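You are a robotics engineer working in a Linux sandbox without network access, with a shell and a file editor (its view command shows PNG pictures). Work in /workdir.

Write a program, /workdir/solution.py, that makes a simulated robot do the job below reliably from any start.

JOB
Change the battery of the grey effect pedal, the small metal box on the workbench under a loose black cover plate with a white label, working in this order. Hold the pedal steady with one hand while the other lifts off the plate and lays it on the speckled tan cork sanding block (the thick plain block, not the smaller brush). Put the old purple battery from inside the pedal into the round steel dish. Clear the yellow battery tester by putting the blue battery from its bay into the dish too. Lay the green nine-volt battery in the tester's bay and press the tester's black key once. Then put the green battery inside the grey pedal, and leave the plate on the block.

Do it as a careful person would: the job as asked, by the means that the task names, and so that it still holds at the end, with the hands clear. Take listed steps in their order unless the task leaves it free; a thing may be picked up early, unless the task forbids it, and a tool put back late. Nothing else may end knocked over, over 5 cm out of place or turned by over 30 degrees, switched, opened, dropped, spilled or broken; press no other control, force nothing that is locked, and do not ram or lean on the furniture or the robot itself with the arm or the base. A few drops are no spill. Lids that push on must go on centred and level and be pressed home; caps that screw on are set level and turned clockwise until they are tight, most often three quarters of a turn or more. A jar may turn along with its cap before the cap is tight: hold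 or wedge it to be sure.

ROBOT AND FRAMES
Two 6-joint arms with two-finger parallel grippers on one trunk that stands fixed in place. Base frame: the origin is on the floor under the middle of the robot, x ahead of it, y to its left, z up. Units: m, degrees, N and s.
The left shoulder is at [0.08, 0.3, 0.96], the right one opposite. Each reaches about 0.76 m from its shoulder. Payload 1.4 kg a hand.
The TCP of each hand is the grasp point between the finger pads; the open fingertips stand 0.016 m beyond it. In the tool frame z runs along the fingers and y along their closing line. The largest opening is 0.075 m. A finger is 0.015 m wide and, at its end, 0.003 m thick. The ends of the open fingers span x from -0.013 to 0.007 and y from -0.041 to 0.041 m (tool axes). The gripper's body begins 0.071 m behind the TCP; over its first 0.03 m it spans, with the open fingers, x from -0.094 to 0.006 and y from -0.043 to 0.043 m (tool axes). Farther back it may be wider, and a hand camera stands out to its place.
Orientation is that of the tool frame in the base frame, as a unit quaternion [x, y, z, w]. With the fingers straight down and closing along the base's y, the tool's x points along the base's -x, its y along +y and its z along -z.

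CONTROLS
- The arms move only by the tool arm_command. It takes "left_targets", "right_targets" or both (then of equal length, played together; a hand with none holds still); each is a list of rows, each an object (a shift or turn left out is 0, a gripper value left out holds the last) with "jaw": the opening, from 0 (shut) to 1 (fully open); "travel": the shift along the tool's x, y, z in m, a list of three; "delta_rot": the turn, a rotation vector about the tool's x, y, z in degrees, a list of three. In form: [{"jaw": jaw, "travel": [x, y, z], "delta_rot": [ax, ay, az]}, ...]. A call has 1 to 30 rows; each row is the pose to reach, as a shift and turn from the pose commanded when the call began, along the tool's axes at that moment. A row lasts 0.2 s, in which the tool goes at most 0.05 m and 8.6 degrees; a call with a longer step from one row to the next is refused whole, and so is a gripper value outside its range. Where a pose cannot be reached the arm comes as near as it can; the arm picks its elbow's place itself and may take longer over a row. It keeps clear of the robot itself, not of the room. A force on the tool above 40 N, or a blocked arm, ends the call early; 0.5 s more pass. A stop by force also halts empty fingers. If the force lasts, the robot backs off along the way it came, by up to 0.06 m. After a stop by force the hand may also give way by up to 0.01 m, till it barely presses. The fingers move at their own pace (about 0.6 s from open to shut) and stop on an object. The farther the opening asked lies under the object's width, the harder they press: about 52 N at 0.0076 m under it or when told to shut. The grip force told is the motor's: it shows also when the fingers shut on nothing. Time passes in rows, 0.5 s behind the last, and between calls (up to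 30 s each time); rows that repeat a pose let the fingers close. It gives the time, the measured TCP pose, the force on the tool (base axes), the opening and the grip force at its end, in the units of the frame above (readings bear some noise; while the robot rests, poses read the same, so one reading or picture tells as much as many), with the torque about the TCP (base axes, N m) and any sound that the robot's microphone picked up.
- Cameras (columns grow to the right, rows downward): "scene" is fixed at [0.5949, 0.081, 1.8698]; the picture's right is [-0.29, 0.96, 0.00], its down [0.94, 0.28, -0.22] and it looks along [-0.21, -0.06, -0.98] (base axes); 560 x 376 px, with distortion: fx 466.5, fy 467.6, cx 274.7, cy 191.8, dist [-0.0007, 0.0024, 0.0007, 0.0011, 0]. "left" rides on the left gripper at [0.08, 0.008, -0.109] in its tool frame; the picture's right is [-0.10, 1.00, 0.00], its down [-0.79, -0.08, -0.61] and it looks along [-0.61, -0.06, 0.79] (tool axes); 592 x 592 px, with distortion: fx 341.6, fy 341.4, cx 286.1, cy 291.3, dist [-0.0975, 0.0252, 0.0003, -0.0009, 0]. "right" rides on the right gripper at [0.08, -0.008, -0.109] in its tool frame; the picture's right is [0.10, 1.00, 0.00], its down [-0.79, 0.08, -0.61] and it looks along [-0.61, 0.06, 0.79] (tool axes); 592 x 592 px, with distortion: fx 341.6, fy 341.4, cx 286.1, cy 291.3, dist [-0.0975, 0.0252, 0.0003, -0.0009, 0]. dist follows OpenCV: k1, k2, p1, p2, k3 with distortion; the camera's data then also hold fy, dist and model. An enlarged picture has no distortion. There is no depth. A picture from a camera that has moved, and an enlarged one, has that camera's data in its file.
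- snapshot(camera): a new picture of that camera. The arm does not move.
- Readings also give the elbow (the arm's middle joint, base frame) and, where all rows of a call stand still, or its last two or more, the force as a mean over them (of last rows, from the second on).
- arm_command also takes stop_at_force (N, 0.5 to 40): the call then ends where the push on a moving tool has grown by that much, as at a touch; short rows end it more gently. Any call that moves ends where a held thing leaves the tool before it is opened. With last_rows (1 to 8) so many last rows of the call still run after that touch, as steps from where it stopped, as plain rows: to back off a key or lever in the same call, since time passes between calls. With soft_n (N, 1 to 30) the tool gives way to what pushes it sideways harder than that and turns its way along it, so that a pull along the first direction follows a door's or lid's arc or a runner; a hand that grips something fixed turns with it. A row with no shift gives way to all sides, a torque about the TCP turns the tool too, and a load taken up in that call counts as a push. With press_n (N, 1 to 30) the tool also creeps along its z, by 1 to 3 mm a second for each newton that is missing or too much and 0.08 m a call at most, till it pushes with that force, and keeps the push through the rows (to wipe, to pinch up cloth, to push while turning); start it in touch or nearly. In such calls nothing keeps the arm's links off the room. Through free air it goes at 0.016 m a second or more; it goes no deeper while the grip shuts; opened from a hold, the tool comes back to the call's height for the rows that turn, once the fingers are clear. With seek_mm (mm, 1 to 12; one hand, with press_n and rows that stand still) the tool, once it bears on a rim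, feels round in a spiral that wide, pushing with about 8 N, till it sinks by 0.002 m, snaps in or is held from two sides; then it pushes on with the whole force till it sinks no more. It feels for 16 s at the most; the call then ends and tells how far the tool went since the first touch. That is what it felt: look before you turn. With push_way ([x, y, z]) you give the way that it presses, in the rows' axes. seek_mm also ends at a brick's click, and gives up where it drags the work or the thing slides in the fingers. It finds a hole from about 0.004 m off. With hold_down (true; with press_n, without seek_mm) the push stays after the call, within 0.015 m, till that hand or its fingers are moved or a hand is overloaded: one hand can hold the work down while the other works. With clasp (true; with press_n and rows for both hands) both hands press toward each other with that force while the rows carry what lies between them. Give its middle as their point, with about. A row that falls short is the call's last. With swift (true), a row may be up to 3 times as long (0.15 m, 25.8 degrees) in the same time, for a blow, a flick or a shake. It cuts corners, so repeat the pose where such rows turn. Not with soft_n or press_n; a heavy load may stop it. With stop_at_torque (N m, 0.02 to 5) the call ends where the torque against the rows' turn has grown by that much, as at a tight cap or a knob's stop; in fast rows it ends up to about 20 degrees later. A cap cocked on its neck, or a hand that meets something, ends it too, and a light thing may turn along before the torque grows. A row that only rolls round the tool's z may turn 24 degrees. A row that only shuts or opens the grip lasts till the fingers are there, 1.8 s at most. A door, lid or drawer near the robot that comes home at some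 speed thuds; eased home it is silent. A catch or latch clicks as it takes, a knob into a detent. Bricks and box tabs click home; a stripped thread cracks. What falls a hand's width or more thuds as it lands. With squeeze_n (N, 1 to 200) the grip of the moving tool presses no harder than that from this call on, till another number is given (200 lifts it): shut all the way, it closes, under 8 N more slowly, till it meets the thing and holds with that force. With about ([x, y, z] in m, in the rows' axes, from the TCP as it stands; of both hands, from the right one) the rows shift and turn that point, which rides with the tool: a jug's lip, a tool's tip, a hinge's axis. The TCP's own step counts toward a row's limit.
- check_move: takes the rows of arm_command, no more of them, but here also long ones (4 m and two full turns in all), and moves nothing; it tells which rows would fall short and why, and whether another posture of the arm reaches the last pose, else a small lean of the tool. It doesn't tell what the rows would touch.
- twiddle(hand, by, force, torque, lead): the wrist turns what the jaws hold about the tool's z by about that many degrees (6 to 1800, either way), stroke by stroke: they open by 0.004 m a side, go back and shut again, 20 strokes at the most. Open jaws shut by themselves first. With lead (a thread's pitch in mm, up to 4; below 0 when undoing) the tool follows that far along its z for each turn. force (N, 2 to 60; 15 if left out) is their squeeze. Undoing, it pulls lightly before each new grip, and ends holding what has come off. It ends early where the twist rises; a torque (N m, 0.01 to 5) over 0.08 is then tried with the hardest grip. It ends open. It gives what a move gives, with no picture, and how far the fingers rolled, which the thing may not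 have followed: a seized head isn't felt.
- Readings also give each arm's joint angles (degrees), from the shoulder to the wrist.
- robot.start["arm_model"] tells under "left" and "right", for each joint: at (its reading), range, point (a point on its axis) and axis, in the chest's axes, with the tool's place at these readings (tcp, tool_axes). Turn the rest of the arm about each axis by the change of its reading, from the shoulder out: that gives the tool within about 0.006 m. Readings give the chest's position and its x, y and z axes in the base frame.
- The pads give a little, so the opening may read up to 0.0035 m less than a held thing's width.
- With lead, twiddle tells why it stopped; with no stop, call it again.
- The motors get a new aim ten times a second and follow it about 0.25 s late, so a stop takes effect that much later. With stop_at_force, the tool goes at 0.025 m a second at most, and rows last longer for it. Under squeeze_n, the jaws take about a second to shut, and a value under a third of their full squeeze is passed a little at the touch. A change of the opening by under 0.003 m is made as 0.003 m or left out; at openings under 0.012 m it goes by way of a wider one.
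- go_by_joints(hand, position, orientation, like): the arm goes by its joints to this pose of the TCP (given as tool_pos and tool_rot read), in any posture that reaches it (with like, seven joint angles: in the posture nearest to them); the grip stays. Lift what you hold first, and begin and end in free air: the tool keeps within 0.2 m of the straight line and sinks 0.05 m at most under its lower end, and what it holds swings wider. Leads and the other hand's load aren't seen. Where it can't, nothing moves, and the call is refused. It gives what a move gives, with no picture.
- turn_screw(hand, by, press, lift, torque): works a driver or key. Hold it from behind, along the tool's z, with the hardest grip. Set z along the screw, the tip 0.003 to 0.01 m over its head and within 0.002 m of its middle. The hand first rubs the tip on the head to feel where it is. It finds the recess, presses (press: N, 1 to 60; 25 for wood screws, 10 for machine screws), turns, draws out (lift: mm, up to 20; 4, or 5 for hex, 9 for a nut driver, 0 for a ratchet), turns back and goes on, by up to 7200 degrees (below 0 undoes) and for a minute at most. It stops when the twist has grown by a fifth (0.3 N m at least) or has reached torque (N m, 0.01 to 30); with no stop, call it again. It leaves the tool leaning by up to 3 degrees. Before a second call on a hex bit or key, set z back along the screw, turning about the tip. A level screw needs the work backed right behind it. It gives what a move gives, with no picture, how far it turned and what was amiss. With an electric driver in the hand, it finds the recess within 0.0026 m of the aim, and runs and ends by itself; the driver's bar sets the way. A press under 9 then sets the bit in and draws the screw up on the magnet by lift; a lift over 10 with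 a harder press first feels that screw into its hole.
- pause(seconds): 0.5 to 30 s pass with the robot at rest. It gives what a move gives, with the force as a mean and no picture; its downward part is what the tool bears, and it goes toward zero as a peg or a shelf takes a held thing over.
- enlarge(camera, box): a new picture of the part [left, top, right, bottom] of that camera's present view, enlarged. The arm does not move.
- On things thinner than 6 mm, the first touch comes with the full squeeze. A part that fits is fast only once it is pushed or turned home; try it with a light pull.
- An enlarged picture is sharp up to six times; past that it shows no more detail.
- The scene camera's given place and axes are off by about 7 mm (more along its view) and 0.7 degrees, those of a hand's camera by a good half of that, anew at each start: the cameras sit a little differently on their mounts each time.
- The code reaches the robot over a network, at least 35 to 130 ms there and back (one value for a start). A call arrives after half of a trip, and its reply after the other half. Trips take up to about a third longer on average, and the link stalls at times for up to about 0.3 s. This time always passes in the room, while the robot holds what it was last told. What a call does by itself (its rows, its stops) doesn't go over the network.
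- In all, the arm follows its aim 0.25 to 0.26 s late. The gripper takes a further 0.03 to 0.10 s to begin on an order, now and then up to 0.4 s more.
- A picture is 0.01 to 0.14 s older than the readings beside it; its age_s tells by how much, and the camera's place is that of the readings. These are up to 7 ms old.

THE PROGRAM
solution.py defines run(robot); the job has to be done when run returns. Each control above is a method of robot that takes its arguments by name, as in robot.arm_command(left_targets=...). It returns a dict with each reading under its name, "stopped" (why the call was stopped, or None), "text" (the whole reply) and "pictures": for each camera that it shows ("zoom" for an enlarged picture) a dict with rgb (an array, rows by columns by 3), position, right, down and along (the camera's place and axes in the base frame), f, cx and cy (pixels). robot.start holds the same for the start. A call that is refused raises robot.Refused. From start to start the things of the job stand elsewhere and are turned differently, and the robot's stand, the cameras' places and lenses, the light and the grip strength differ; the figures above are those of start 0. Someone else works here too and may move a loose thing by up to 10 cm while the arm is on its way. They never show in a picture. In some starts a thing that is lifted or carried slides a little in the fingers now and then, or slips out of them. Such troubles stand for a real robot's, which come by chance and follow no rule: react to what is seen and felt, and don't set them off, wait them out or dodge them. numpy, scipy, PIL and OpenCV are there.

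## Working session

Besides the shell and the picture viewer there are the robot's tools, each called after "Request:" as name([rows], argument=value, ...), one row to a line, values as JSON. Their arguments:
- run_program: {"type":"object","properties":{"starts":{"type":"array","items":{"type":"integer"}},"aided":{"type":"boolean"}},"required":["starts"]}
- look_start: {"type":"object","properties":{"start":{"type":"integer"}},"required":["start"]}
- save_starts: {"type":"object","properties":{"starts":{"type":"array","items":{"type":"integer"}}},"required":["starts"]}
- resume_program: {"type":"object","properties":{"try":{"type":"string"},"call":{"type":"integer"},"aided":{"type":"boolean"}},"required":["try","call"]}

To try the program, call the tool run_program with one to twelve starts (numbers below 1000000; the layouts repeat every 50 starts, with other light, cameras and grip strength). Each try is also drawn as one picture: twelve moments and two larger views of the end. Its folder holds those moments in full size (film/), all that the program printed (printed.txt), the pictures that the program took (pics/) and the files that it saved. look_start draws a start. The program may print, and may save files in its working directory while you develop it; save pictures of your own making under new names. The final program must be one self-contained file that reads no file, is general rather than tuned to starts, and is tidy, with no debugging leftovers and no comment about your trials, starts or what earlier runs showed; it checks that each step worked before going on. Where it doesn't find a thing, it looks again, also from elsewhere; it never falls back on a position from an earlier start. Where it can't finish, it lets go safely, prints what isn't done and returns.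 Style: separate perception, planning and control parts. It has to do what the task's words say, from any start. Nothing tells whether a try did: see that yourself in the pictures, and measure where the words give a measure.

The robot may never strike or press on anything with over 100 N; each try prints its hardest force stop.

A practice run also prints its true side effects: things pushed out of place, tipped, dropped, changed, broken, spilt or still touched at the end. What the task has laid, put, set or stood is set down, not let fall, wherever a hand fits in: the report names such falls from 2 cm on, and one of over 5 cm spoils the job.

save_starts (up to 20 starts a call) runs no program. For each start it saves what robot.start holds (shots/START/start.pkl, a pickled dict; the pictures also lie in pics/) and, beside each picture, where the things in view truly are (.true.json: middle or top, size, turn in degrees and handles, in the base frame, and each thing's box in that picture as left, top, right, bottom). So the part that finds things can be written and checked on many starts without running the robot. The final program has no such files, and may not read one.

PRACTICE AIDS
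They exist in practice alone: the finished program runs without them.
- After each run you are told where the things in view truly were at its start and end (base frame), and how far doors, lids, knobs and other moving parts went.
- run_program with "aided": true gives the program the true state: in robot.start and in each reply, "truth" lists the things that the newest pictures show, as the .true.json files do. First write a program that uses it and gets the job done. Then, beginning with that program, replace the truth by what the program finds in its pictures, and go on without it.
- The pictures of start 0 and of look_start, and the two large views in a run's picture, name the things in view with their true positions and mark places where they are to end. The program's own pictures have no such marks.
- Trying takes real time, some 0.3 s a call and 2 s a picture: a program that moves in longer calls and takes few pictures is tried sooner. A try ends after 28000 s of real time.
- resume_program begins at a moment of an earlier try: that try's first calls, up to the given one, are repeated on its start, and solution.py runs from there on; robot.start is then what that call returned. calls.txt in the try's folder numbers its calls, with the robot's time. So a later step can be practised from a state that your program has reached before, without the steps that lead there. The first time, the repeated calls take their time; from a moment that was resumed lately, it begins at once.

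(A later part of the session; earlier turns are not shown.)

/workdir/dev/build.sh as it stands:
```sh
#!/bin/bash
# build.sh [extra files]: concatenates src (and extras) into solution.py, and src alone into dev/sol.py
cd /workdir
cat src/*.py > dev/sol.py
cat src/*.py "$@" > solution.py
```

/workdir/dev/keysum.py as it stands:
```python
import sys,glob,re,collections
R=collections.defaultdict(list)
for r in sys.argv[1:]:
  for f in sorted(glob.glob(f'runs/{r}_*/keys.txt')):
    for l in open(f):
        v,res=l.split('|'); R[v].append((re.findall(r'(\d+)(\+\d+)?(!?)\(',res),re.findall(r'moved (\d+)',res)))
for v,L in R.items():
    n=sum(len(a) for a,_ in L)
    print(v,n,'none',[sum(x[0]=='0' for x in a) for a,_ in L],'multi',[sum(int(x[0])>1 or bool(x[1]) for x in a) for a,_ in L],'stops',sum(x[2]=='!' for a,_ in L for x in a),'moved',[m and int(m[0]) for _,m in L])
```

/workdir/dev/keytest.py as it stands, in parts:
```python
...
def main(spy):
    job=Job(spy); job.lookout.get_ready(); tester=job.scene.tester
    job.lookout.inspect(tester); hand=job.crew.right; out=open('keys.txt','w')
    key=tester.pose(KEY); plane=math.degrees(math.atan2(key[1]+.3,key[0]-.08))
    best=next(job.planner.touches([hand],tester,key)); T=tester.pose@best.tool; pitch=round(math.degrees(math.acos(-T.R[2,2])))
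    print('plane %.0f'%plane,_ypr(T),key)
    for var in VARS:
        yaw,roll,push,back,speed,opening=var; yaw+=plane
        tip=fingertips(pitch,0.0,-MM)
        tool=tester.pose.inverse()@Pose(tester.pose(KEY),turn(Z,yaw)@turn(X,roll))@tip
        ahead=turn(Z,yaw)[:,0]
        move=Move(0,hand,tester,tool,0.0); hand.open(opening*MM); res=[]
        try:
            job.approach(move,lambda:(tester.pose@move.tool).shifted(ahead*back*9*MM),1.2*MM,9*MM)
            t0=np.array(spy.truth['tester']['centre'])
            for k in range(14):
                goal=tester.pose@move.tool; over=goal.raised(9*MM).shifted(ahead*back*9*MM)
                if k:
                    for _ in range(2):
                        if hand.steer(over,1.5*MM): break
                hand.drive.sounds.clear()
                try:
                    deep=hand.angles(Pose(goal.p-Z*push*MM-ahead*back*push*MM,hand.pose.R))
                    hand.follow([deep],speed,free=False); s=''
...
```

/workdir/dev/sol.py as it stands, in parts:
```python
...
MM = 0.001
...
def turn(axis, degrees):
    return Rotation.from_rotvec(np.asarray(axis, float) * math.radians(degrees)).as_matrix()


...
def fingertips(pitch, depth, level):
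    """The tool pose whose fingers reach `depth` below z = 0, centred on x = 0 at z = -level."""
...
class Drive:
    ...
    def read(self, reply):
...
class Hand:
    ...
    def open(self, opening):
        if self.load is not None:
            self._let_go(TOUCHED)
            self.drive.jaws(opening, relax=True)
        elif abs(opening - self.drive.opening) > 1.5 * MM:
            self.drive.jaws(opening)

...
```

Request:
run_program(starts=[33,230,39,35,12,2,13], aided=true)

```text
start 33: the program ran to its end; ended at 881 s after 674 calls; force stops 0; side effects: none; picture: runs/048_start33/film.png
truly, at the start (base frame, m): grey effect pedal middle [0.52, 0.03, 0.904], turned 0.0 degrees; pedal base plate middle [0.495, 0.036, 0.929], turned 0.0 degrees; sanding block middle [0.445, 0.135, 0.895], turned 32.0 degrees; old nine-volt battery middle [0.548, 0.029, 0.904], turned -90.0 degrees; steel parts dish middle [0.607, 0.154, 0.901], turned 180.0 degrees; blue nine-volt battery middle [0.552, -0.125, 0.902], turned -90.0 degrees; green nine-volt battery middle [0.432, -0.099, 0.888], turned 47.0 degrees; tester bay top [0.552, -0.123, 0.894], turned -90.0 degrees; battery test key middle [0.552, -0.185, 0.909], slid to -0.0 (shut 0.0, open 0.002); battery tester middle [0.57, -0.15, 0.893], turned -90.0 degrees; top bench drawer middle [0.585, -0.57, 0.76], slid to 0.0 (shut 0.0, open 0.36); desoldering wick middle [0.741, 0.214, 0.884], turned -20.0 degrees; red plectrum middle [0.714, 0.145, 0.881], turned -60.0 degrees; spare guitar neck middle [0.728, -0.409, 0.89], turned -90.0 degrees; blue plectrum middle [0.71, 0.109, 0.881], turned 10.0 degrees
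truly, at the end (base frame, m): grey effect pedal middle [0.52, 0.03, 0.904], turned 0.0 degrees; pedal base plate middle [0.495, 0.036, 0.929], turned 0.0 degrees; sanding block middle [0.445, 0.135, 0.895], turned 32.0 degrees; old nine-volt battery middle [0.548, 0.029, 0.904], turned -90.0 degrees; steel parts dish middle [0.607, 0.154, 0.901], turned 180.0 degrees; blue nine-volt battery middle [0.555, -0.124, 0.902], turned -90.0 degrees; green nine-volt battery middle [0.432, -0.099, 0.888], turned 47.0 degrees; tester bay top [0.555, -0.123, 0.894], turned -90.0 degrees; battery test key middle [0.554, -0.184, 0.909], slid to -0.0 (shut 0.0, open 0.002); battery tester middle [0.572, -0.149, 0.893], turned -90.0 degrees; grey pedal jack middle [0.496, -0.009, 0.902], turned to 0.0 degrees (shut 0.0, open 8.0); spare guitar neck middle [0.728, -0.409, 0.89], turned -90.0 degrees; blue plectrum middle [0.71, 0.109, 0.881], turned 10.0 degrees; wire offcut middle [0.782, 0.09, 0.882], turned -50.0 degrees; white scratchplate middle [0.902, -0.27, 0.881], turned -90.0 degrees; red plectrum middle [0.714, 0.145, 0.881], turned -60.0 degrees
truly, parts that move: battery test key slides from 0 (shut) to 2 (open) mm: -0 at the start, -0 to 2 on the way, -0 at the end; top bench drawer slides from 0 (shut) to 360 (open) mm: 0 at the start, 0 to 0 on the way, 0 at the end; grey pedal jack turns from 0 (shut) to 8 (open) degrees: 0 at the start, 0 to 0 on the way, 0 at the end
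plane 13 yaw 15 pitch 20 roll -0 [ 0.6 -0.2  0.9]
real time 599

start 230: the program ran to its end; ended at 922 s after 716 calls; force stops 3, the hardest at 40 N; side effects: none; picture: runs/048_start230/film.png
truly, at the start (base frame, m): grey effect pedal middle [0.52, 0.03, 0.904], turned 0.0 degrees; pedal base plate middle [0.495, 0.036, 0.929], turned 0.0 degrees; sanding block middle [0.444, 0.219, 0.895], turned -169.0 degrees; old nine-volt battery middle [0.548, 0.029, 0.904], turned -90.0 degrees; steel parts dish middle [0.6, 0.2, 0.901], turned -90.0 degrees; blue nine-volt battery middle [0.552, -0.125, 0.902], turned -90.0 degrees; green nine-volt battery middle [0.49, -0.13, 0.888], turned 142.0 degrees; tester bay top [0.552, -0.123, 0.894], turned -90.0 degrees; battery test key middle [0.552, -0.185, 0.909], slid to -0.0 (shut 0.0, open 0.002); battery tester middle [0.57, -0.15, 0.893], turned -90.0 degrees; top bench drawer middle [0.585, -0.57, 0.76], slid to 0.0 (shut 0.0, open 0.36); pot holding block middle [0.725, 0.355, 0.895], turned -90.0 degrees; red hookup wire middle [0.725, 0.338, 0.908], turned -90.0 degrees; volume pot middle [0.725, 0.37, 0.903], turned -90.0 degrees; desoldering wick middle [0.741, 0.214, 0.884], turned -20.0 degrees; red plectrum middle [0.714, 0.145, 0.881], turned -60.0 degrees
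truly, at the end (base frame, m): grey effect pedal middle [0.52, 0.03, 0.904], turned 0.0 degrees; pedal base plate middle [0.495, 0.036, 0.929], turned 0.0 degrees; sanding block middle [0.444, 0.219, 0.895], turned -169.0 degrees; old nine-volt battery middle [0.548, 0.029, 0.904], turned -90.0 degrees; steel parts dish middle [0.6, 0.2, 0.901], turned -90.0 degrees; blue nine-volt battery middle [0.554, -0.131, 0.902], turned -91.0 degrees; green nine-volt battery middle [0.49, -0.13, 0.888], turned 142.0 degrees; tester bay top [0.555, -0.129, 0.894], turned -88.0 degrees; battery test key middle [0.556, -0.19, 0.909], slid to -0.0 (shut 0.0, open 0.002); battery tester middle [0.573, -0.155, 0.893], turned -88.0 degrees; grey pedal jack middle [0.496, -0.009, 0.902], turned to 0.0 degrees (shut 0.0, open 8.0); spare guitar neck middle [0.728, -0.409, 0.89], turned -90.0 degrees; blue plectrum middle [0.71, 0.109, 0.881], turned 10.0 degrees; white scratchplate middle [0.902, -0.27, 0.881], turned -90.0 degrees; wire offcut middle [0.782, 0.09, 0.882], turned -50.0 degrees; red plectrum middle [0.714, 0.145, 0.881], turned -60.0 degrees
truly, parts that move: battery test key slides from 0 (shut) to 2 (open) mm: -0 at the start, -0 to 2 on the way, -0 at the end; top bench drawer slides from 0 (shut) to 360 (open) mm: 0 at the start, 0 to 0 on the way, 0 at the end; grey pedal jack turns from 0 (shut) to 8 (open) degrees: 0 at the start, 0 to 0 on the way, 0 at the end
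plane 15 yaw 15 pitch 20 roll 0 [ 0.5 -0.2  0.9]
real time 627

start 39: the program ran to its end; ended at 843 s after 636 calls; force stops 0; side effects: none; picture: runs/048_start39/film.png
truly, at the start (base frame, m): grey effect pedal middle [0.52, -0.07, 0.904], turned 0.0 degrees; pedal base plate middle [0.495, -0.064, 0.929], turned 0.0 degrees; sanding block middle [0.44, 0.051, 0.895], turned 75.0 degrees; old nine-volt battery middle [0.548, -0.071, 0.904], turned -90.0 degrees; steel parts dish middle [0.6, 0.1, 0.901], turned -90.0 degrees; blue nine-volt battery middle [0.552, -0.225, 0.902], turned -90.0 degrees; green nine-volt battery middle [0.475, -0.144, 0.888], turned 179.0 degrees; tester bay top [0.552, -0.223, 0.894], turned -90.0 degrees; battery test key middle [0.552, -0.285, 0.909], slid to -0.0 (shut 0.0, open 0.002); battery tester middle [0.57, -0.25, 0.893], turned -90.0 degrees; grey pedal jack middle [0.496, -0.109, 0.902], turned to 0.0 degrees (shut 0.0, open 8.0); volume pot middle [0.725, 0.27, 0.903], turned -90.0 degrees; pot holding block middle [0.725, 0.255, 0.895], turned -90.0 degrees; red hookup wire middle [0.725, 0.238, 0.908], turned -90.0 degrees
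truly, at the end (base frame, m): grey effect pedal middle [0.52, -0.07, 0.904], turned 0.0 degrees; pedal base plate middle [0.495, -0.064, 0.929], turned 0.0 degrees; sanding block middle [0.44, 0.051, 0.895], turned 75.0 degrees; old nine-volt battery middle [0.548, -0.071, 0.904], turned -90.0 degrees; steel parts dish middle [0.6, 0.1, 0.901], turned -90.0 degrees; blue nine-volt battery middle [0.556, -0.225, 0.902], turned -89.0 degrees; green nine-volt battery middle [0.475, -0.144, 0.888], turned 179.0 degrees; tester bay top [0.556, -0.224, 0.894], turned -89.0 degrees; battery test key middle [0.556, -0.285, 0.909], slid to -0.0 (shut 0.0, open 0.002); battery tester middle [0.574, -0.25, 0.893], turned -89.0 degrees; grey pedal jack middle [0.496, -0.109, 0.902], turned to 0.0 degrees (shut 0.0, open 8.0); spare guitar neck middle [0.728, -0.509, 0.89], turned -90.0 degrees; blue plectrum middle [0.71, 0.009, 0.881], turned 10.0 degrees; wire offcut middle [0.782, -0.01, 0.882], turned -50.0 degrees; white scratchplate middle [0.902, -0.37, 0.881], turned -90.0 degrees; red plectrum middle [0.714, 0.045, 0.881], turned -60.0 degrees
truly, parts that move: battery test key slides from 0 (shut) to 2 (open) mm: -0 at the start, -0 to 2 on the way, -0 at the end; grey pedal jack turns from 0 (shut) to 8 (open) degrees: 0 at the start, 0 to 0 on the way, 0 at the end
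plane 4 yaw -0 pitch 20 roll 0 [ 0.5 -0.3  0.9]
real time 545

start 35: the program ran to its end; ended at 836 s after 640 calls; force stops 0; side effects: none; picture: runs/048_start35/film.png
truly, at the start (base frame, m): grey effect pedal middle [0.52, -0.02, 0.904], turned 0.0 degrees; pedal base plate middle [0.495, -0.014, 0.929], turned 0.0 degrees; sanding block middle [0.478, 0.258, 0.895], turned 88.0 degrees; old nine-volt battery middle [0.548, -0.021, 0.904], turned -90.0 degrees; steel parts dish middle [0.6, 0.15, 0.901], turned -90.0 degrees; blue nine-volt battery middle [0.552, -0.175, 0.902], turned -90.0 degrees; green nine-volt battery middle [0.407, -0.166, 0.888], turned 103.0 degrees; tester bay top [0.552, -0.173, 0.894], turned -90.0 degrees; battery test key middle [0.552, -0.235, 0.909], slid to -0.0 (shut 0.0, open 0.002); battery tester middle [0.57, -0.2, 0.893], turned -90.0 degrees; grey pedal jack middle [0.496, -0.059, 0.902], turned to 0.0 degrees (shut 0.0, open 8.0); pot holding block middle [0.725, 0.305, 0.895], turned -90.0 degrees; desoldering wick middle [0.741, 0.164, 0.884], turned -20.0 degrees; top bench drawer middle [0.585, -0.62, 0.76], slid to 0.0 (shut 0.0, open 0.36)
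truly, at the end (base frame, m): grey effect pedal middle [0.52, -0.02, 0.904], turned 0.0 degrees; pedal base plate middle [0.495, -0.014, 0.929], turned 0.0 degrees; sanding block middle [0.478, 0.258, 0.895], turned 88.0 degrees; old nine-volt battery middle [0.548, -0.021, 0.904], turned -90.0 degrees; steel parts dish middle [0.6, 0.15, 0.901], turned -90.0 degrees; blue nine-volt battery middle [0.555, -0.175, 0.902], turned -90.0 degrees; green nine-volt battery middle [0.407, -0.166, 0.888], turned 103.0 degrees; tester bay top [0.555, -0.173, 0.894], turned -90.0 degrees; battery test key middle [0.554, -0.235, 0.909], slid to -0.0 (shut 0.0, open 0.002); battery tester middle [0.572, -0.2, 0.893], turned -90.0 degrees; grey pedal jack middle [0.496, -0.059, 0.902], turned to 0.0 degrees (shut 0.0, open 8.0); spare guitar neck middle [0.728, -0.459, 0.89], turned -90.0 degrees; blue plectrum middle [0.71, 0.059, 0.881], turned 10.0 degrees; wire offcut middle [0.782, 0.04, 0.882], turned -50.0 degrees; white scratchplate middle [0.902, -0.32, 0.881], turned -90.0 degrees; red plectrum middle [0.714, 0.095, 0.881], turned -60.0 degrees
truly, parts that move: battery test key slides from 0 (shut) to 2 (open) mm: -0 at the start, -0 to 2 on the way, -0 at the end; grey pedal jack turns from 0 (shut) to 8 (open) degrees: 0 at the start, 0 to 0 on the way, 0 at the end; top bench drawer slides from 0 (shut) to 360 (open) mm: 0 at the start, 0 to 0 on the way, 0 at the end
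plane 7 yaw 0 pitch 20 roll 0 [ 0.5 -0.2  0.9]
real time 542

start 12: the program ran to its end; ended at 898 s after 644 calls; force stops 0; side effects: none; picture: runs/048_start12/film.png
truly, at the start (base frame, m): grey effect pedal middle [0.47, 0.03, 0.904], turned 0.0 degrees; pedal base plate middle [0.445, 0.036, 0.929], turned 0.0 degrees; sanding block middle [0.397, 0.188, 0.895], turned 53.0 degrees; old nine-volt battery middle [0.498, 0.029, 0.904], turned -90.0 degrees; steel parts dish middle [0.55, 0.2, 0.901], turned -90.0 degrees; blue nine-volt battery middle [0.502, -0.125, 0.902], turned -90.0 degrees; green nine-volt battery middle [0.454, -0.076, 0.888], turned 90.0 degrees; tester bay top [0.502, -0.123, 0.894], turned -90.0 degrees; battery test key middle [0.502, -0.185, 0.909], slid to -0.0 (shut 0.0, open 0.002); battery tester middle [0.52, -0.15, 0.893], turned -90.0 degrees; desoldering wick middle [0.691, 0.214, 0.884], turned -20.0 degrees; top bench drawer middle [0.535, -0.57, 0.76], slid to 0.0 (shut 0.0, open 0.36); red plectrum middle [0.664, 0.145, 0.881], turned -60.0 degrees; blue plectrum middle [0.66, 0.109, 0.881], turned 10.0 degrees; spare guitar neck middle [0.678, -0.409, 0.89], turned -90.0 degrees; scorched soldering board middle [0.715, 0.365, 0.883], turned -90.0 degrees
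truly, at the end (base frame, m): grey effect pedal middle [0.47, 0.03, 0.904], turned 0.0 degrees; pedal base plate middle [0.445, 0.036, 0.929], turned 0.0 degrees; sanding block middle [0.397, 0.188, 0.895], turned 53.0 degrees; old nine-volt battery middle [0.498, 0.029, 0.904], turned -90.0 degrees; steel parts dish middle [0.55, 0.2, 0.901], turned -90.0 degrees; blue nine-volt battery middle [0.504, -0.124, 0.902], turned -90.0 degrees; green nine-volt battery middle [0.454, -0.076, 0.888], turned 90.0 degrees; tester bay top [0.504, -0.123, 0.894], turned -90.0 degrees; battery test key middle [0.503, -0.184, 0.909], slid to -0.0 (shut 0.0, open 0.002); battery tester middle [0.521, -0.15, 0.893], turned -90.0 degrees; grey pedal jack middle [0.446, -0.009, 0.902], turned to 0.0 degrees (shut 0.0, open 8.0); spare guitar neck middle [0.678, -0.409, 0.89], turned -90.0 degrees; blue plectrum middle [0.66, 0.109, 0.881], turned 10.0 degrees; wire offcut middle [0.732, 0.09, 0.882], turned -50.0 degrees; white scratchplate middle [0.852, -0.27, 0.881], turned -90.0 degrees; red plectrum middle [0.664, 0.145, 0.881], turned -60.0 degrees
truly, parts that move: battery test key slides from 0 (shut) to 2 (open) mm: -0 at the start, -0 to 2 on the way, -0 at the end; top bench drawer slides from 0 (shut) to 360 (open) mm: 0 at the start, 0 to 0 on the way, 0 at the end; second bench drawer slides from 0 (shut) to 360 (open) mm: 0 at the start, 0 to 0 on the way, 0 at the end; grey pedal jack turns from 0 (shut) to 8 (open) degrees: 0 at the start, 0 to 0 on the way, 0 at the end
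plane 14 yaw 15 pitch 15 roll 0 [ 0.5 -0.2  0.9]
real time 593

start 2: the program ran to its end; ended at 865 s after 612 calls; force stops 1, the hardest at 40 N; side effects: none; picture: runs/048_start2/film.png
truly, at the start (base frame, m): grey effect pedal middle [0.47, -0.02, 0.904], turned 0.0 degrees; pedal base plate middle [0.445, -0.014, 0.929], turned 0.0 degrees; sanding block middle [0.416, 0.176, 0.895], turned 104.0 degrees; old nine-volt battery middle [0.498, -0.021, 0.904], turned -90.0 degrees; steel parts dish middle [0.55, 0.15, 0.901], turned -90.0 degrees; blue nine-volt battery middle [0.502, -0.175, 0.902], turned -90.0 degrees; green nine-volt battery middle [0.415, -0.108, 0.888], turned -141.0 degrees; tester bay top [0.502, -0.173, 0.894], turned -90.0 degrees; battery test key middle [0.502, -0.235, 0.909], slid to -0.0 (shut 0.0, open 0.002); battery tester middle [0.52, -0.2, 0.893], turned -90.0 degrees; grey pedal jack middle [0.446, -0.059, 0.902], turned to 0.0 degrees (shut 0.0, open 8.0); scorched soldering board middle [0.715, 0.315, 0.883], turned -90.0 degrees; top bench drawer middle [0.535, -0.62, 0.76], slid to 0.0 (shut 0.0, open 0.36); red plectrum middle [0.664, 0.095, 0.881], turned -60.0 degrees; spare guitar neck middle [0.678, -0.459, 0.89], turned -90.0 degrees; blue plectrum middle [0.66, 0.059, 0.881], turned 10.0 degrees
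truly, at the end (base frame, m): grey effect pedal middle [0.47, -0.02, 0.904], turned 0.0 degrees; pedal base plate middle [0.445, -0.014, 0.929], turned 0.0 degrees; sanding block middle [0.416, 0.176, 0.895], turned 104.0 degrees; old nine-volt battery middle [0.498, -0.021, 0.904], turned -90.0 degrees; steel parts dish middle [0.55, 0.15, 0.901], turned -90.0 degrees; blue nine-volt battery middle [0.504, -0.174, 0.902], turned -90.0 degrees; green nine-volt battery middle [0.415, -0.108, 0.888], turned -141.0 degrees; tester bay top [0.504, -0.173, 0.894], turned -90.0 degrees; battery test key middle [0.504, -0.235, 0.909], slid to -0.0 (shut 0.0, open 0.002); battery tester middle [0.522, -0.2, 0.893], turned -90.0 degrees; grey pedal jack middle [0.446, -0.059, 0.902], turned to 0.0 degrees (shut 0.0, open 8.0); spare guitar neck middle [0.678, -0.459, 0.89], turned -90.0 degrees; blue plectrum middle [0.66, 0.059, 0.881], turned 10.0 degrees; wire offcut middle [0.732, 0.04, 0.882], turned -50.0 degrees; white scratchplate middle [0.852, -0.32, 0.881], turned -90.0 degrees; red plectrum middle [0.664, 0.095, 0.881], turned -60.0 degrees
truly, parts that move: battery test key slides from 0 (shut) to 2 (open) mm: -0 at the start, -0 to 2 on the way, -0 at the end; grey pedal jack turns from 0 (shut) to 8 (open) degrees: 0 at the start, 0 to 0 on the way, 0 at the end; top bench drawer slides from 0 (shut) to 360 (open) mm: 0 at the start, 0 to 0 on the way, 0 at the end
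plane 8 yaw 0 pitch 15 roll -0 [ 0.5 -0.2  0.9]
real time 569

start 13: the program ran to its end; ended at 832 s after 617 calls; force stops 0; side effects: none; picture: runs/048_start13/film.png
truly, at the start (base frame, m): grey effect pedal middle [0.42, 0.03, 0.904], turned 0.0 degrees; pedal base plate middle [0.395, 0.036, 0.929], turned 0.0 degrees; sanding block middle [0.324, 0.187, 0.895], turned -92.0 degrees; old nine-volt battery middle [0.448, 0.029, 0.904], turned -90.0 degrees; steel parts dish middle [0.5, 0.2, 0.901], turned -90.0 degrees; blue nine-volt battery middle [0.452, -0.125, 0.902], turned -90.0 degrees; green nine-volt battery middle [0.322, -0.113, 0.888], turned 103.0 degrees; tester bay top [0.452, -0.123, 0.894], turned -90.0 degrees; battery test key middle [0.452, -0.185, 0.909], slid to -0.0 (shut 0.0, open 0.002); red hookup wire middle [0.625, 0.338, 0.908], turned -90.0 degrees; volume pot middle [0.625, 0.37, 0.903], turned -90.0 degrees; pot holding block middle [0.625, 0.355, 0.895], turned -90.0 degrees; desoldering wick middle [0.641, 0.214, 0.884], turned -20.0 degrees; red plectrum middle [0.614, 0.145, 0.881], turned -60.0 degrees; top bench drawer middle [0.485, -0.57, 0.76], slid to 0.0 (shut 0.0, open 0.36); blue plectrum middle [0.61, 0.109, 0.881], turned 10.0 degrees
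truly, at the end (base frame, m): grey effect pedal middle [0.42, 0.03, 0.904], turned 0.0 degrees; pedal base plate middle [0.395, 0.036, 0.929], turned 0.0 degrees; sanding block middle [0.324, 0.187, 0.895], turned -92.0 degrees; old nine-volt battery middle [0.448, 0.029, 0.904], turned -90.0 degrees; steel parts dish middle [0.5, 0.2, 0.901], turned -90.0 degrees; blue nine-volt battery middle [0.452, -0.125, 0.902], turned -91.0 degrees; green nine-volt battery middle [0.322, -0.113, 0.888], turned 103.0 degrees; tester bay top [0.452, -0.123, 0.894], turned -91.0 degrees; battery test key middle [0.451, -0.185, 0.909], slid to -0.0 (shut 0.0, open 0.002); battery tester middle [0.469, -0.15, 0.893], turned -91.0 degrees; grey pedal jack middle [0.396, -0.009, 0.902], turned to 0.0 degrees (shut 0.0, open 8.0); spare guitar neck middle [0.628, -0.409, 0.89], turned -90.0 degrees; blue plectrum middle [0.61, 0.109, 0.881], turned 10.0 degrees; wire offcut middle [0.682, 0.09, 0.882], turned -50.0 degrees; white scratchplate middle [0.802, -0.27, 0.881], turned -90.0 degrees; red plectrum middle [0.614, 0.145, 0.881], turned -60.0 degrees
truly, parts that move: battery test key slides from 0 (shut) to 2 (open) mm: -0 at the start, -0 to 2 on the way, -0 at the end; top bench drawer slides from 0 (shut) to 360 (open) mm: 0 at the start, 0 to 0 on the way, 0 at the end; grey pedal jack turns from 0 (shut) to 8 (open) degrees: 0 at the start, 0 to 0 on the way, 0 at the end
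plane 19 yaw 15 pitch 10 roll 0 [ 0.5 -0.2  0.9]
real time 548
```

```bash
cd /workdir && ls -d runs/048_*; python3 dev/keysum.py 048
```

```text
runs/048_start12
runs/048_start13
runs/048_start2
runs/048_start230
runs/048_start33
runs/048_start35
runs/048_start39
(0, 0, 12, 0, 0.025, 0)  98 none [0, 0, 0, 0, 0, 0, 0] multi [0, 0, 0, 0, 1, 0, 0] stops 0 moved [0, 0, 0, 0, 0, 1, 1]
(-14, 0, 12, 0, 0.025, 0)  98 none [0, 0, 0, 0, 0, 0, 0] multi [0, 0, 0, 2, 0, 0, 0] stops 0 moved [1, 0, 1, 1, 1, 0, 1]
(14, 0, 12, 0, 0.025, 0)  98 none [0, 0, 0, 0, 0, 0, 0] multi [1, 0, 0, 1, 0, 0, 0] stops 0 moved [0, 0, 0, 0, 0, 0, 0]
(0, 0, 12, -0.2, 0.025, 0)  98 none [0, 0, 0, 0, 0, 1, 0] multi [0, 0, 0, 0, 0, 0, 0] stops 0 moved [0, 1, 1, 1, 1, 2, 0]
(0, 0, 12, 0.15, 0.025, 0)  98 none [0, 0, 0, 0, 0, 0, 0] multi [0, 0, 0, 5, 4, 2, 1] stops 0 moved [0, 0, 0, 0, 0, 0, 1]
(-14, 0, 12, 0.15, 0.025, 0)  98 none [0, 0, 0, 0, 0, 0, 0] multi [2, 0, 0, 8, 2, 1, 0] stops 1 moved [1, 0, 0, 2, 0, 0, 0]
(0, 8, 12, 0.15, 0.025, 0)  98 none [0, 0, 0, 0, 0, 0, 0] multi [2, 0, 0, 2, 5, 2, 1] stops 0 moved [0, 0, 0, 0, 0, 1, 1]
(0, 0, 12, 0.15, 0.025, 5)  98 none [0, 0, 0, 0, 0, 0, 0] multi [4, 0, 1, 4, 4, 0, 0] stops 1 moved [0, 0, 0, 3, 1, 0, 0]
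(0, 0, 12, 0.4, 0.025, 0)  98 none [0, 0, 0, 0, 0, 0, 0] multi [5, 8, 5, 8, 10, 11, 5] stops 0 moved [1, 1, 0, 0, 1, 1, 0]
(0, 0, 12, 0.4, 0.025, 5)  98 none [0, 0, 0, 0, 0, 0, 0] multi [11, 5, 10, 7, 13, 9, 4] stops 0 moved [1, 0, 0, 0, 0, 1, 1]
(0, 8, 12, 0.4, 0.025, 0)  98 none [0, 0, 0, 0, 0, 0, 0] multi [7, 3, 6, 10, 12, 7, 2] stops 0 moved [0, 1, 1, 1, 0, 0, 0]
(0, 0, 8, 0, 0.05, 0)  98 none [0, 0, 0, 0, 0, 0, 0] multi [0, 0, 1, 1, 1, 0, 0] stops 2 moved [0, 0, 1, 1, 0, 0, 1]
```

```bash
cd /workdir && grep -F "(0, 0, 12, -0.2" runs/048_start35/keys.txt; python3 - <<'E'
s=open('dev/keytest.py').read()
import re
s=re.sub(r'VARS=.*',"VARS=[(0,0,12,-.2,.025,0),(0,0,9,-.2,.025,0),(0,0,9,-.35,.025,0),(0,0,9,-.2,.016,0),(0,0,9,-.35,.016,0),(0,0,7,-.25,.02,0),(0,0,9,-.1,.025,0),(0,5,9,-.2,.025,0),(0,5,9,-.35,.025,0),(0,5,12,0,.025,0),(0,10,9,-.2,.025,0)]",s)
s=s.replace("tip=fingertips(pitch,0.0,-MM)","tip=fingertips(pitch+roll,0.0,-MM)").replace("@turn(X,roll))",")").replace('range(14)','range(18)')
open('dev/keytest.py','w').write(s)
E
dev/build.sh dev/dbg.py dev/keytest.py
```

```text
(0, 0, 12, -0.2, 0.025, 0) | 1(1,-2.5) 1(0,-2.3) 0(3,-0.9) 1(3,-2.0) 1(0,-2.3) 1(-1,-2.6) 1(2,-2.0) 1(2,-1.8) 1(1,-2.1) 1(2,-2.1) 1(1,-2.0) 1(2,-2.1) 1(2,-1.9) 1(-2,-2.2) moved 2
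```

Request:
run_program(starts=[33,230,37,161,35,12], aided=true)

```text
start 33: the program ran to its end; ended at 1064 s after 779 calls; force stops 0; side effects: none; picture: runs/049_start33/film.png
truly, at the start (base frame, m): grey effect pedal middle [0.52, 0.03, 0.904], turned 0.0 degrees; pedal base plate middle [0.495, 0.036, 0.929], turned 0.0 degrees; sanding block middle [0.445, 0.135, 0.895], turned 32.0 degrees; old nine-volt battery middle [0.548, 0.029, 0.904], turned -90.0 degrees; steel parts dish middle [0.607, 0.154, 0.901], turned 180.0 degrees; blue nine-volt battery middle [0.552, -0.125, 0.902], turned -90.0 degrees; green nine-volt battery middle [0.432, -0.099, 0.888], turned 47.0 degrees; tester bay top [0.552, -0.123, 0.894], turned -90.0 degrees; battery test key middle [0.552, -0.185, 0.909], slid to -0.0 (shut 0.0, open 0.002); battery tester middle [0.57, -0.15, 0.893], turned -90.0 degrees; top bench drawer middle [0.585, -0.57, 0.76], slid to 0.0 (shut 0.0, open 0.36); desoldering wick middle [0.741, 0.214, 0.884], turned -20.0 degrees; red plectrum middle [0.714, 0.145, 0.881], turned -60.0 degrees; spare guitar neck middle [0.728, -0.409, 0.89], turned -90.0 degrees; blue plectrum middle [0.71, 0.109, 0.881], turned 10.0 degrees
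truly, at the end (base frame, m): grey effect pedal middle [0.52, 0.03, 0.904], turned 0.0 degrees; pedal base plate middle [0.495, 0.036, 0.929], turned 0.0 degrees; sanding block middle [0.445, 0.135, 0.895], turned 32.0 degrees; old nine-volt battery middle [0.548, 0.029, 0.904], turned -90.0 degrees; steel parts dish middle [0.607, 0.154, 0.901], turned 180.0 degrees; blue nine-volt battery middle [0.584, -0.117, 0.902], turned -76.0 degrees; green nine-volt battery middle [0.432, -0.099, 0.888], turned 47.0 degrees; tester bay top [0.582, -0.115, 0.894], turned -77.0 degrees; battery test key middle [0.595, -0.175, 0.909], slid to -0.0 (shut 0.0, open 0.002); battery tester middle [0.605, -0.137, 0.893], turned -77.0 degrees; grey pedal jack middle [0.496, -0.009, 0.902], turned to 0.0 degrees (shut 0.0, open 8.0); spare guitar neck middle [0.728, -0.409, 0.89], turned -90.0 degrees; blue plectrum middle [0.71, 0.109, 0.881], turned 10.0 degrees; wire offcut middle [0.782, 0.09, 0.882], turned -50.0 degrees; white scratchplate middle [0.902, -0.27, 0.881], turned -90.0 degrees; red plectrum middle [0.714, 0.145, 0.881], turned -60.0 degrees
truly, parts that move: battery test key slides from 0 (shut) to 2 (open) mm: -0 at the start, -0 to 2 on the way, -0 at the end; top bench drawer slides from 0 (shut) to 360 (open) mm: 0 at the start, 0 to 0 on the way, 0 at the end; grey pedal jack turns from 0 (shut) to 8 (open) degrees: 0 at the start, 0 to 0 on the way, 0 at the end
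plane 13 yaw 15 pitch 20 roll 0 [ 0.6 -0.2  0.9]
real time 687

start 230: the program ran to its end; ended at 1029 s after 790 calls; force stops 0; side effects: none; picture: runs/049_start230/film.png
truly, at the start (base frame, m): grey effect pedal middle [0.52, 0.03, 0.904], turned 0.0 degrees; pedal base plate middle [0.495, 0.036, 0.929], turned 0.0 degrees; sanding block middle [0.444, 0.219, 0.895], turned -169.0 degrees; old nine-volt battery middle [0.548, 0.029, 0.904], turned -90.0 degrees; steel parts dish middle [0.6, 0.2, 0.901], turned -90.0 degrees; blue nine-volt battery middle [0.552, -0.125, 0.902], turned -90.0 degrees; green nine-volt battery middle [0.49, -0.13, 0.888], turned 142.0 degrees; tester bay top [0.552, -0.123, 0.894], turned -90.0 degrees; battery test key middle [0.552, -0.185, 0.909], slid to -0.0 (shut 0.0, open 0.002); battery tester middle [0.57, -0.15, 0.893], turned -90.0 degrees; top bench drawer middle [0.585, -0.57, 0.76], slid to 0.0 (shut 0.0, open 0.36); pot holding block middle [0.725, 0.355, 0.895], turned -90.0 degrees; red hookup wire middle [0.725, 0.338, 0.908], turned -90.0 degrees; volume pot middle [0.725, 0.37, 0.903], turned -90.0 degrees; desoldering wick middle [0.741, 0.214, 0.884], turned -20.0 degrees; red plectrum middle [0.714, 0.145, 0.881], turned -60.0 degrees
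truly, at the end (base frame, m): grey effect pedal middle [0.52, 0.03, 0.904], turned 0.0 degrees; pedal base plate middle [0.495, 0.036, 0.929], turned 0.0 degrees; sanding block middle [0.444, 0.219, 0.895], turned -169.0 degrees; old nine-volt battery middle [0.548, 0.029, 0.904], turned -90.0 degrees; steel parts dish middle [0.6, 0.2, 0.901], turned -90.0 degrees; blue nine-volt battery middle [0.574, -0.118, 0.902], turned -83.0 degrees; green nine-volt battery middle [0.49, -0.13, 0.888], turned 142.0 degrees; tester bay top [0.573, -0.117, 0.894], turned -83.0 degrees; battery test key middle [0.58, -0.178, 0.909], slid to -0.0 (shut 0.0, open 0.002); battery tester middle [0.594, -0.141, 0.893], turned -83.0 degrees; grey pedal jack middle [0.496, -0.009, 0.902], turned to 0.0 degrees (shut 0.0, open 8.0); spare guitar neck middle [0.728, -0.409, 0.89], turned -90.0 degrees; blue plectrum middle [0.71, 0.109, 0.881], turned 10.0 degrees; wire offcut middle [0.782, 0.09, 0.882], turned -50.0 degrees; white scratchplate middle [0.902, -0.27, 0.881], turned -90.0 degrees; red plectrum middle [0.714, 0.145, 0.881], turned -60.0 degrees
truly, parts that move: battery test key slides from 0 (shut) to 2 (open) mm: -0 at the start, -0 to 2 on the way, -0 at the end; top bench drawer slides from 0 (shut) to 360 (open) mm: 0 at the start, 0 to 0 on the way, 0 at the end; grey pedal jack turns from 0 (shut) to 8 (open) degrees: 0 at the start, 0 to 0 on the way, 0 at the end
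plane 15 yaw 15 pitch 20 roll -0 [ 0.5 -0.2  0.9]
real time 666

start 37: the program ran to its end; ended at 907 s after 687 calls; force stops 0; side effects: none; picture: runs/049_start37/film.png
truly, at the start (base frame, m): grey effect pedal middle [0.52, 0.03, 0.904], turned 0.0 degrees; pedal base plate middle [0.495, 0.036, 0.929], turned 0.0 degrees; sanding block middle [0.435, 0.199, 0.895], turned -169.0 degrees; old nine-volt battery middle [0.548, 0.029, 0.904], turned -90.0 degrees; steel parts dish middle [0.6, 0.2, 0.901], turned -90.0 degrees; blue nine-volt battery middle [0.552, -0.125, 0.902], turned -90.0 degrees; green nine-volt battery middle [0.469, -0.079, 0.888], turned -149.0 degrees; tester bay top [0.552, -0.123, 0.894], turned -90.0 degrees; battery test key middle [0.552, -0.185, 0.909], slid to -0.0 (shut 0.0, open 0.002); battery tester middle [0.57, -0.15, 0.893], turned -90.0 degrees; grey pedal jack middle [0.496, -0.009, 0.902], turned to 0.0 degrees (shut 0.0, open 8.0); top bench drawer middle [0.585, -0.57, 0.76], slid to 0.0 (shut 0.0, open 0.36); pot holding block middle [0.725, 0.355, 0.895], turned -90.0 degrees; red hookup wire middle [0.725, 0.338, 0.908], turned -90.0 degrees; volume pot middle [0.725, 0.37, 0.903], turned -90.0 degrees; desoldering wick middle [0.741, 0.214, 0.884], turned -20.0 degrees
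truly, at the end (base frame, m): grey effect pedal middle [0.52, 0.03, 0.904], turned 0.0 degrees; pedal base plate middle [0.495, 0.036, 0.929], turned 0.0 degrees; sanding block middle [0.435, 0.199, 0.895], turned -169.0 degrees; old nine-volt battery middle [0.548, 0.029, 0.904], turned -90.0 degrees; steel parts dish middle [0.6, 0.2, 0.901], turned -90.0 degrees; blue nine-volt battery middle [0.583, -0.115, 0.902], turned -76.0 degrees; green nine-volt battery middle [0.469, -0.079, 0.888], turned -149.0 degrees; tester bay top [0.583, -0.113, 0.894], turned -76.0 degrees; battery test key middle [0.597, -0.173, 0.909], slid to -0.0 (shut 0.0, open 0.002); battery tester middle [0.606, -0.135, 0.893], turned -76.0 degrees; grey pedal jack middle [0.496, -0.009, 0.902], turned to 0.0 degrees (shut 0.0, open 8.0); spare guitar neck middle [0.728, -0.409, 0.89], turned -90.0 degrees; blue plectrum middle [0.71, 0.109, 0.881], turned 10.0 degrees; wire offcut middle [0.782, 0.09, 0.882], turned -50.0 degrees; white scratchplate middle [0.902, -0.27, 0.881], turned -90.0 degrees; red plectrum middle [0.714, 0.145, 0.881], turned -60.0 degrees
truly, parts that move: battery test key slides from 0 (shut) to 2 (open) mm: -0 at the start, -0 to 2 on the way, -0 at the end; grey pedal jack turns from 0 (shut) to 8 (open) degrees: 0 at the start, 0 to 0 on the way, 0 at the end; top bench drawer slides from 0 (shut) to 360 (open) mm: 0 at the start, 0 to 0 on the way, 0 at the end
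plane 15 yaw 15 pitch 20 roll 0 [ 0.5 -0.2  0.9]
real time 607

start 161: the program ran to its end; ended at 1100 s after 802 calls; force stops 0; side effects: battery tester was pushed out of place; picture: runs/049_start161/film.png
truly, at the start (base frame, m): grey effect pedal middle [0.52, 0.03, 0.904], turned 0.0 degrees; pedal base plate middle [0.495, 0.036, 0.929], turned 0.0 degrees; sanding block middle [0.445, 0.181, 0.895], turned 4.0 degrees; old nine-volt battery middle [0.548, 0.029, 0.904], turned -90.0 degrees; steel parts dish middle [0.6, 0.2, 0.901], turned -90.0 degrees; blue nine-volt battery middle [0.552, -0.125, 0.902], turned -90.0 degrees; green nine-volt battery middle [0.443, -0.059, 0.888], turned -170.0 degrees; tester bay top [0.552, -0.123, 0.894], turned -90.0 degrees; battery test key middle [0.552, -0.185, 0.909], slid to -0.0 (shut 0.0, open 0.002); battery tester middle [0.57, -0.15, 0.893], turned -90.0 degrees; top bench drawer middle [0.585, -0.57, 0.76], slid to 0.0 (shut 0.0, open 0.36); pot holding block middle [0.725, 0.355, 0.895], turned -90.0 degrees; red hookup wire middle [0.725, 0.338, 0.908], turned -90.0 degrees; volume pot middle [0.725, 0.37, 0.903], turned -90.0 degrees; desoldering wick middle [0.741, 0.214, 0.884], turned -20.0 degrees; red plectrum middle [0.714, 0.145, 0.881], turned -60.0 degrees
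truly, at the end (base frame, m): grey effect pedal middle [0.52, 0.03, 0.904], turned 0.0 degrees; pedal base plate middle [0.495, 0.036, 0.929], turned 0.0 degrees; sanding block middle [0.445, 0.181, 0.895], turned 4.0 degrees; old nine-volt battery middle [0.548, 0.029, 0.904], turned -90.0 degrees; steel parts dish middle [0.6, 0.2, 0.901], turned -90.0 degrees; blue nine-volt battery middle [0.598, -0.113, 0.902], turned -72.0 degrees; green nine-volt battery middle [0.443, -0.059, 0.888], turned -170.0 degrees; tester bay top [0.594, -0.111, 0.894], turned -72.0 degrees; battery test key middle [0.612, -0.17, 0.909], slid to -0.0 (shut 0.0, open 0.002); battery tester middle [0.618, -0.131, 0.893], turned -72.0 degrees; grey pedal jack middle [0.496, -0.009, 0.902], turned to 0.0 degrees (shut 0.0, open 8.0); spare guitar neck middle [0.728, -0.409, 0.89], turned -90.0 degrees; blue plectrum middle [0.71, 0.109, 0.881], turned 10.0 degrees; wire offcut middle [0.782, 0.09, 0.882], turned -50.0 degrees; white scratchplate middle [0.902, -0.27, 0.881], turned -90.0 degrees; red plectrum middle [0.714, 0.145, 0.881], turned -60.0 degrees
truly, parts that move: battery test key slides from 0 (shut) to 2 (open) mm: -0 at the start, -0 to 2 on the way, -0 at the end; top bench drawer slides from 0 (shut) to 360 (open) mm: 0 at the start, 0 to 0 on the way, 0 at the end; grey pedal jack turns from 0 (shut) to 8 (open) degrees: 0 at the start, 0 to 0 on the way, 0 at the end
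plane 13 yaw 15 pitch 20 roll -0 [ 0.6 -0.2  0.9]
real time 714

start 35: the program ran to its end; ended at 980 s after 759 calls; force stops 0; side effects: none; picture: runs/049_start35/film.png
truly, at the start (base frame, m): grey effect pedal middle [0.52, -0.02, 0.904], turned 0.0 degrees; pedal base plate middle [0.495, -0.014, 0.929], turned 0.0 degrees; sanding block middle [0.478, 0.258, 0.895], turned 88.0 degrees; old nine-volt battery middle [0.548, -0.021, 0.904], turned -90.0 degrees; steel parts dish middle [0.6, 0.15, 0.901], turned -90.0 degrees; blue nine-volt battery middle [0.552, -0.175, 0.902], turned -90.0 degrees; green nine-volt battery middle [0.407, -0.166, 0.888], turned 103.0 degrees; tester bay top [0.552, -0.173, 0.894], turned -90.0 degrees; battery test key middle [0.552, -0.235, 0.909], slid to -0.0 (shut 0.0, open 0.002); battery tester middle [0.57, -0.2, 0.893], turned -90.0 degrees; grey pedal jack middle [0.496, -0.059, 0.902], turned to 0.0 degrees (shut 0.0, open 8.0); pot holding block middle [0.725, 0.305, 0.895], turned -90.0 degrees; desoldering wick middle [0.741, 0.164, 0.884], turned -20.0 degrees; top bench drawer middle [0.585, -0.62, 0.76], slid to 0.0 (shut 0.0, open 0.36)
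truly, at the end (base frame, m): grey effect pedal middle [0.52, -0.02, 0.904], turned 0.0 degrees; pedal base plate middle [0.495, -0.014, 0.929], turned 0.0 degrees; sanding block middle [0.478, 0.258, 0.895], turned 88.0 degrees; old nine-volt battery middle [0.548, -0.021, 0.904], turned -90.0 degrees; steel parts dish middle [0.6, 0.15, 0.901], turned -90.0 degrees; blue nine-volt battery middle [0.569, -0.172, 0.902], turned -83.0 degrees; green nine-volt battery middle [0.407, -0.166, 0.888], turned 103.0 degrees; tester bay top [0.57, -0.17, 0.894], turned -83.0 degrees; battery test key middle [0.577, -0.231, 0.909], slid to -0.0 (shut 0.0, open 0.002); battery tester middle [0.59, -0.194, 0.893], turned -83.0 degrees; grey pedal jack middle [0.496, -0.059, 0.902], turned to 0.0 degrees (shut 0.0, open 8.0); spare guitar neck middle [0.728, -0.459, 0.89], turned -90.0 degrees; blue plectrum middle [0.71, 0.059, 0.881], turned 10.0 degrees; wire offcut middle [0.782, 0.04, 0.882], turned -50.0 degrees; white scratchplate middle [0.902, -0.32, 0.881], turned -90.0 degrees; red plectrum middle [0.714, 0.095, 0.881], turned -60.0 degrees
truly, parts that move: battery test key slides from 0 (shut) to 2 (open) mm: -0 at the start, -0 to 2 on the way, -0 at the end; grey pedal jack turns from 0 (shut) to 8 (open) degrees: 0 at the start, 0 to 0 on the way, 0 at the end; top bench drawer slides from 0 (shut) to 360 (open) mm: 0 at the start, 0 to 0 on the way, 0 at the end
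plane 7 yaw -0 pitch 20 roll 0 [ 0.5 -0.2  0.9]
real time 603

start 12: the program ran to its end; ended at 1014 s after 728 calls; force stops 0; side effects: none; picture: runs/049_start12/film.png
truly, at the start (base frame, m): grey effect pedal middle [0.47, 0.03, 0.904], turned 0.0 degrees; pedal base plate middle [0.445, 0.036, 0.929], turned 0.0 degrees; sanding block middle [0.397, 0.188, 0.895], turned 53.0 degrees; old nine-volt battery middle [0.498, 0.029, 0.904], turned -90.0 degrees; steel parts dish middle [0.55, 0.2, 0.901], turned -90.0 degrees; blue nine-volt battery middle [0.502, -0.125, 0.902], turned -90.0 degrees; green nine-volt battery middle [0.454, -0.076, 0.888], turned 90.0 degrees; tester bay top [0.502, -0.123, 0.894], turned -90.0 degrees; battery test key middle [0.502, -0.185, 0.909], slid to -0.0 (shut 0.0, open 0.002); battery tester middle [0.52, -0.15, 0.893], turned -90.0 degrees; desoldering wick middle [0.691, 0.214, 0.884], turned -20.0 degrees; top bench drawer middle [0.535, -0.57, 0.76], slid to 0.0 (shut 0.0, open 0.36); red plectrum middle [0.664, 0.145, 0.881], turned -60.0 degrees; blue plectrum middle [0.66, 0.109, 0.881], turned 10.0 degrees; spare guitar neck middle [0.678, -0.409, 0.89], turned -90.0 degrees; scorched soldering board middle [0.715, 0.365, 0.883], turned -90.0 degrees
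truly, at the end (base frame, m): grey effect pedal middle [0.47, 0.03, 0.904], turned 0.0 degrees; pedal base plate middle [0.445, 0.036, 0.929], turned 0.0 degrees; sanding block middle [0.397, 0.188, 0.895], turned 53.0 degrees; old nine-volt battery middle [0.498, 0.029, 0.904], turned -90.0 degrees; steel parts dish middle [0.55, 0.2, 0.901], turned -90.0 degrees; blue nine-volt battery middle [0.511, -0.123, 0.902], turned -87.0 degrees; green nine-volt battery middle [0.454, -0.076, 0.888], turned 90.0 degrees; tester bay top [0.51, -0.121, 0.894], turned -87.0 degrees; battery test key middle [0.513, -0.183, 0.909], slid to -0.0 (shut 0.0, open 0.002); battery tester middle [0.529, -0.147, 0.893], turned -87.0 degrees; grey pedal jack middle [0.446, -0.009, 0.902], turned to 0.0 degrees (shut 0.0, open 8.0); spare guitar neck middle [0.678, -0.409, 0.89], turned -90.0 degrees; blue plectrum middle [0.66, 0.109, 0.881], turned 10.0 degrees; wire offcut middle [0.732, 0.09, 0.882], turned -50.0 degrees; white scratchplate middle [0.852, -0.27, 0.881], turned -90.0 degrees; red plectrum middle [0.664, 0.145, 0.881], turned -60.0 degrees
truly, parts that move: battery test key slides from 0 (shut) to 2 (open) mm: -0 at the start, -0 to 2 on the way, -0 at the end; top bench drawer slides from 0 (shut) to 360 (open) mm: 0 at the start, 0 to 0 on the way, 0 at the end; second bench drawer slides from 0 (shut) to 360 (open) mm: 0 at the start, 0 to 0 on the way, 0 at the end; grey pedal jack turns from 0 (shut) to 8 (open) degrees: 0 at the start, 0 to 0 on the way, 0 at the end
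plane 14 yaw 15 pitch 15 roll 0 [ 0.5 -0.2  0.9]
real time 644
```

```bash
cd /workdir && ls -d runs/049_*; python3 dev/keysum.py 049
```

```text
runs/049_start12
runs/049_start161
runs/049_start230
runs/049_start33
runs/049_start35
runs/049_start37
(0, 0, 12, -0.2, 0.025, 0)  108 none [0, 0, 0, 0, 3, 0] multi [0, 2, 0, 0, 0, 0] stops 0 moved [1, 2, 1, 2, 1, 1]
(0, 0, 9, -0.2, 0.025, 0)  108 none [0, 0, 1, 0, 2, 4] multi [0, 0, 0, 0, 0, 0] stops 0 moved [0, 1, 1, 1, 1, 0]
(0, 0, 9, -0.35, 0.025, 0)  108 none [6, 1, 10, 6, 12, 5] multi [0, 3, 1, 3, 0, 3] stops 0 moved [0, 3, 1, 7, 0, 1]
(0, 0, 9, -0.2, 0.016, 0)  108 none [0, 0, 0, 0, 5, 0] multi [0, 2, 1, 2, 0, 0] stops 0 moved [1, 1, 1, 2, 0, 1]
(0, 0, 9, -0.35, 0.016, 0)  108 none [9, 1, 8, 2, 9, 10] multi [0, 3, 1, 2, 0, 0] stops 0 moved [0, 3, 1, 4, 1, 0]
(0, 0, 7, -0.25, 0.02, 0)  108 none [7, 3, 7, 2, 9, 5] multi [0, 3, 0, 1, 0, 1] stops 0 moved [0, 1, 0, 1, 0, 0]
(0, 0, 9, -0.1, 0.025, 0)  108 none [0, 0, 0, 0, 0, 0] multi [0, 0, 0, 2, 0, 1] stops 0 moved [1, 1, 1, 1, 0, 1]
(0, 5, 9, -0.2, 0.025, 0)  108 none [1, 2, 8, 5, 12, 8] multi [0, 3, 0, 2, 0, 2] stops 0 moved [0, 9, 2, 9, 1, 9]
(0, 5, 9, -0.35, 0.025, 0)  108 none [9, 9, 11, 14, 16, 9] multi [1, 3, 0, 1, 0, 3] stops 0 moved [1, 3, 0, 1, 0, 2]
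(0, 5, 12, 0, 0.025, 0)  108 none [0, 1, 4, 0, 12, 14] multi [0, 5, 0, 1, 1, 0] stops 0 moved [1, 15, 16, 3, 16, 24]
(0, 10, 9, -0.2, 0.025, 0)  90 none [6, 13, 14, 7, 13, 0] multi [2, 3, 2, 2, 2, 0] stops 0 moved [4, 12, 2, 6, 1, []]
```

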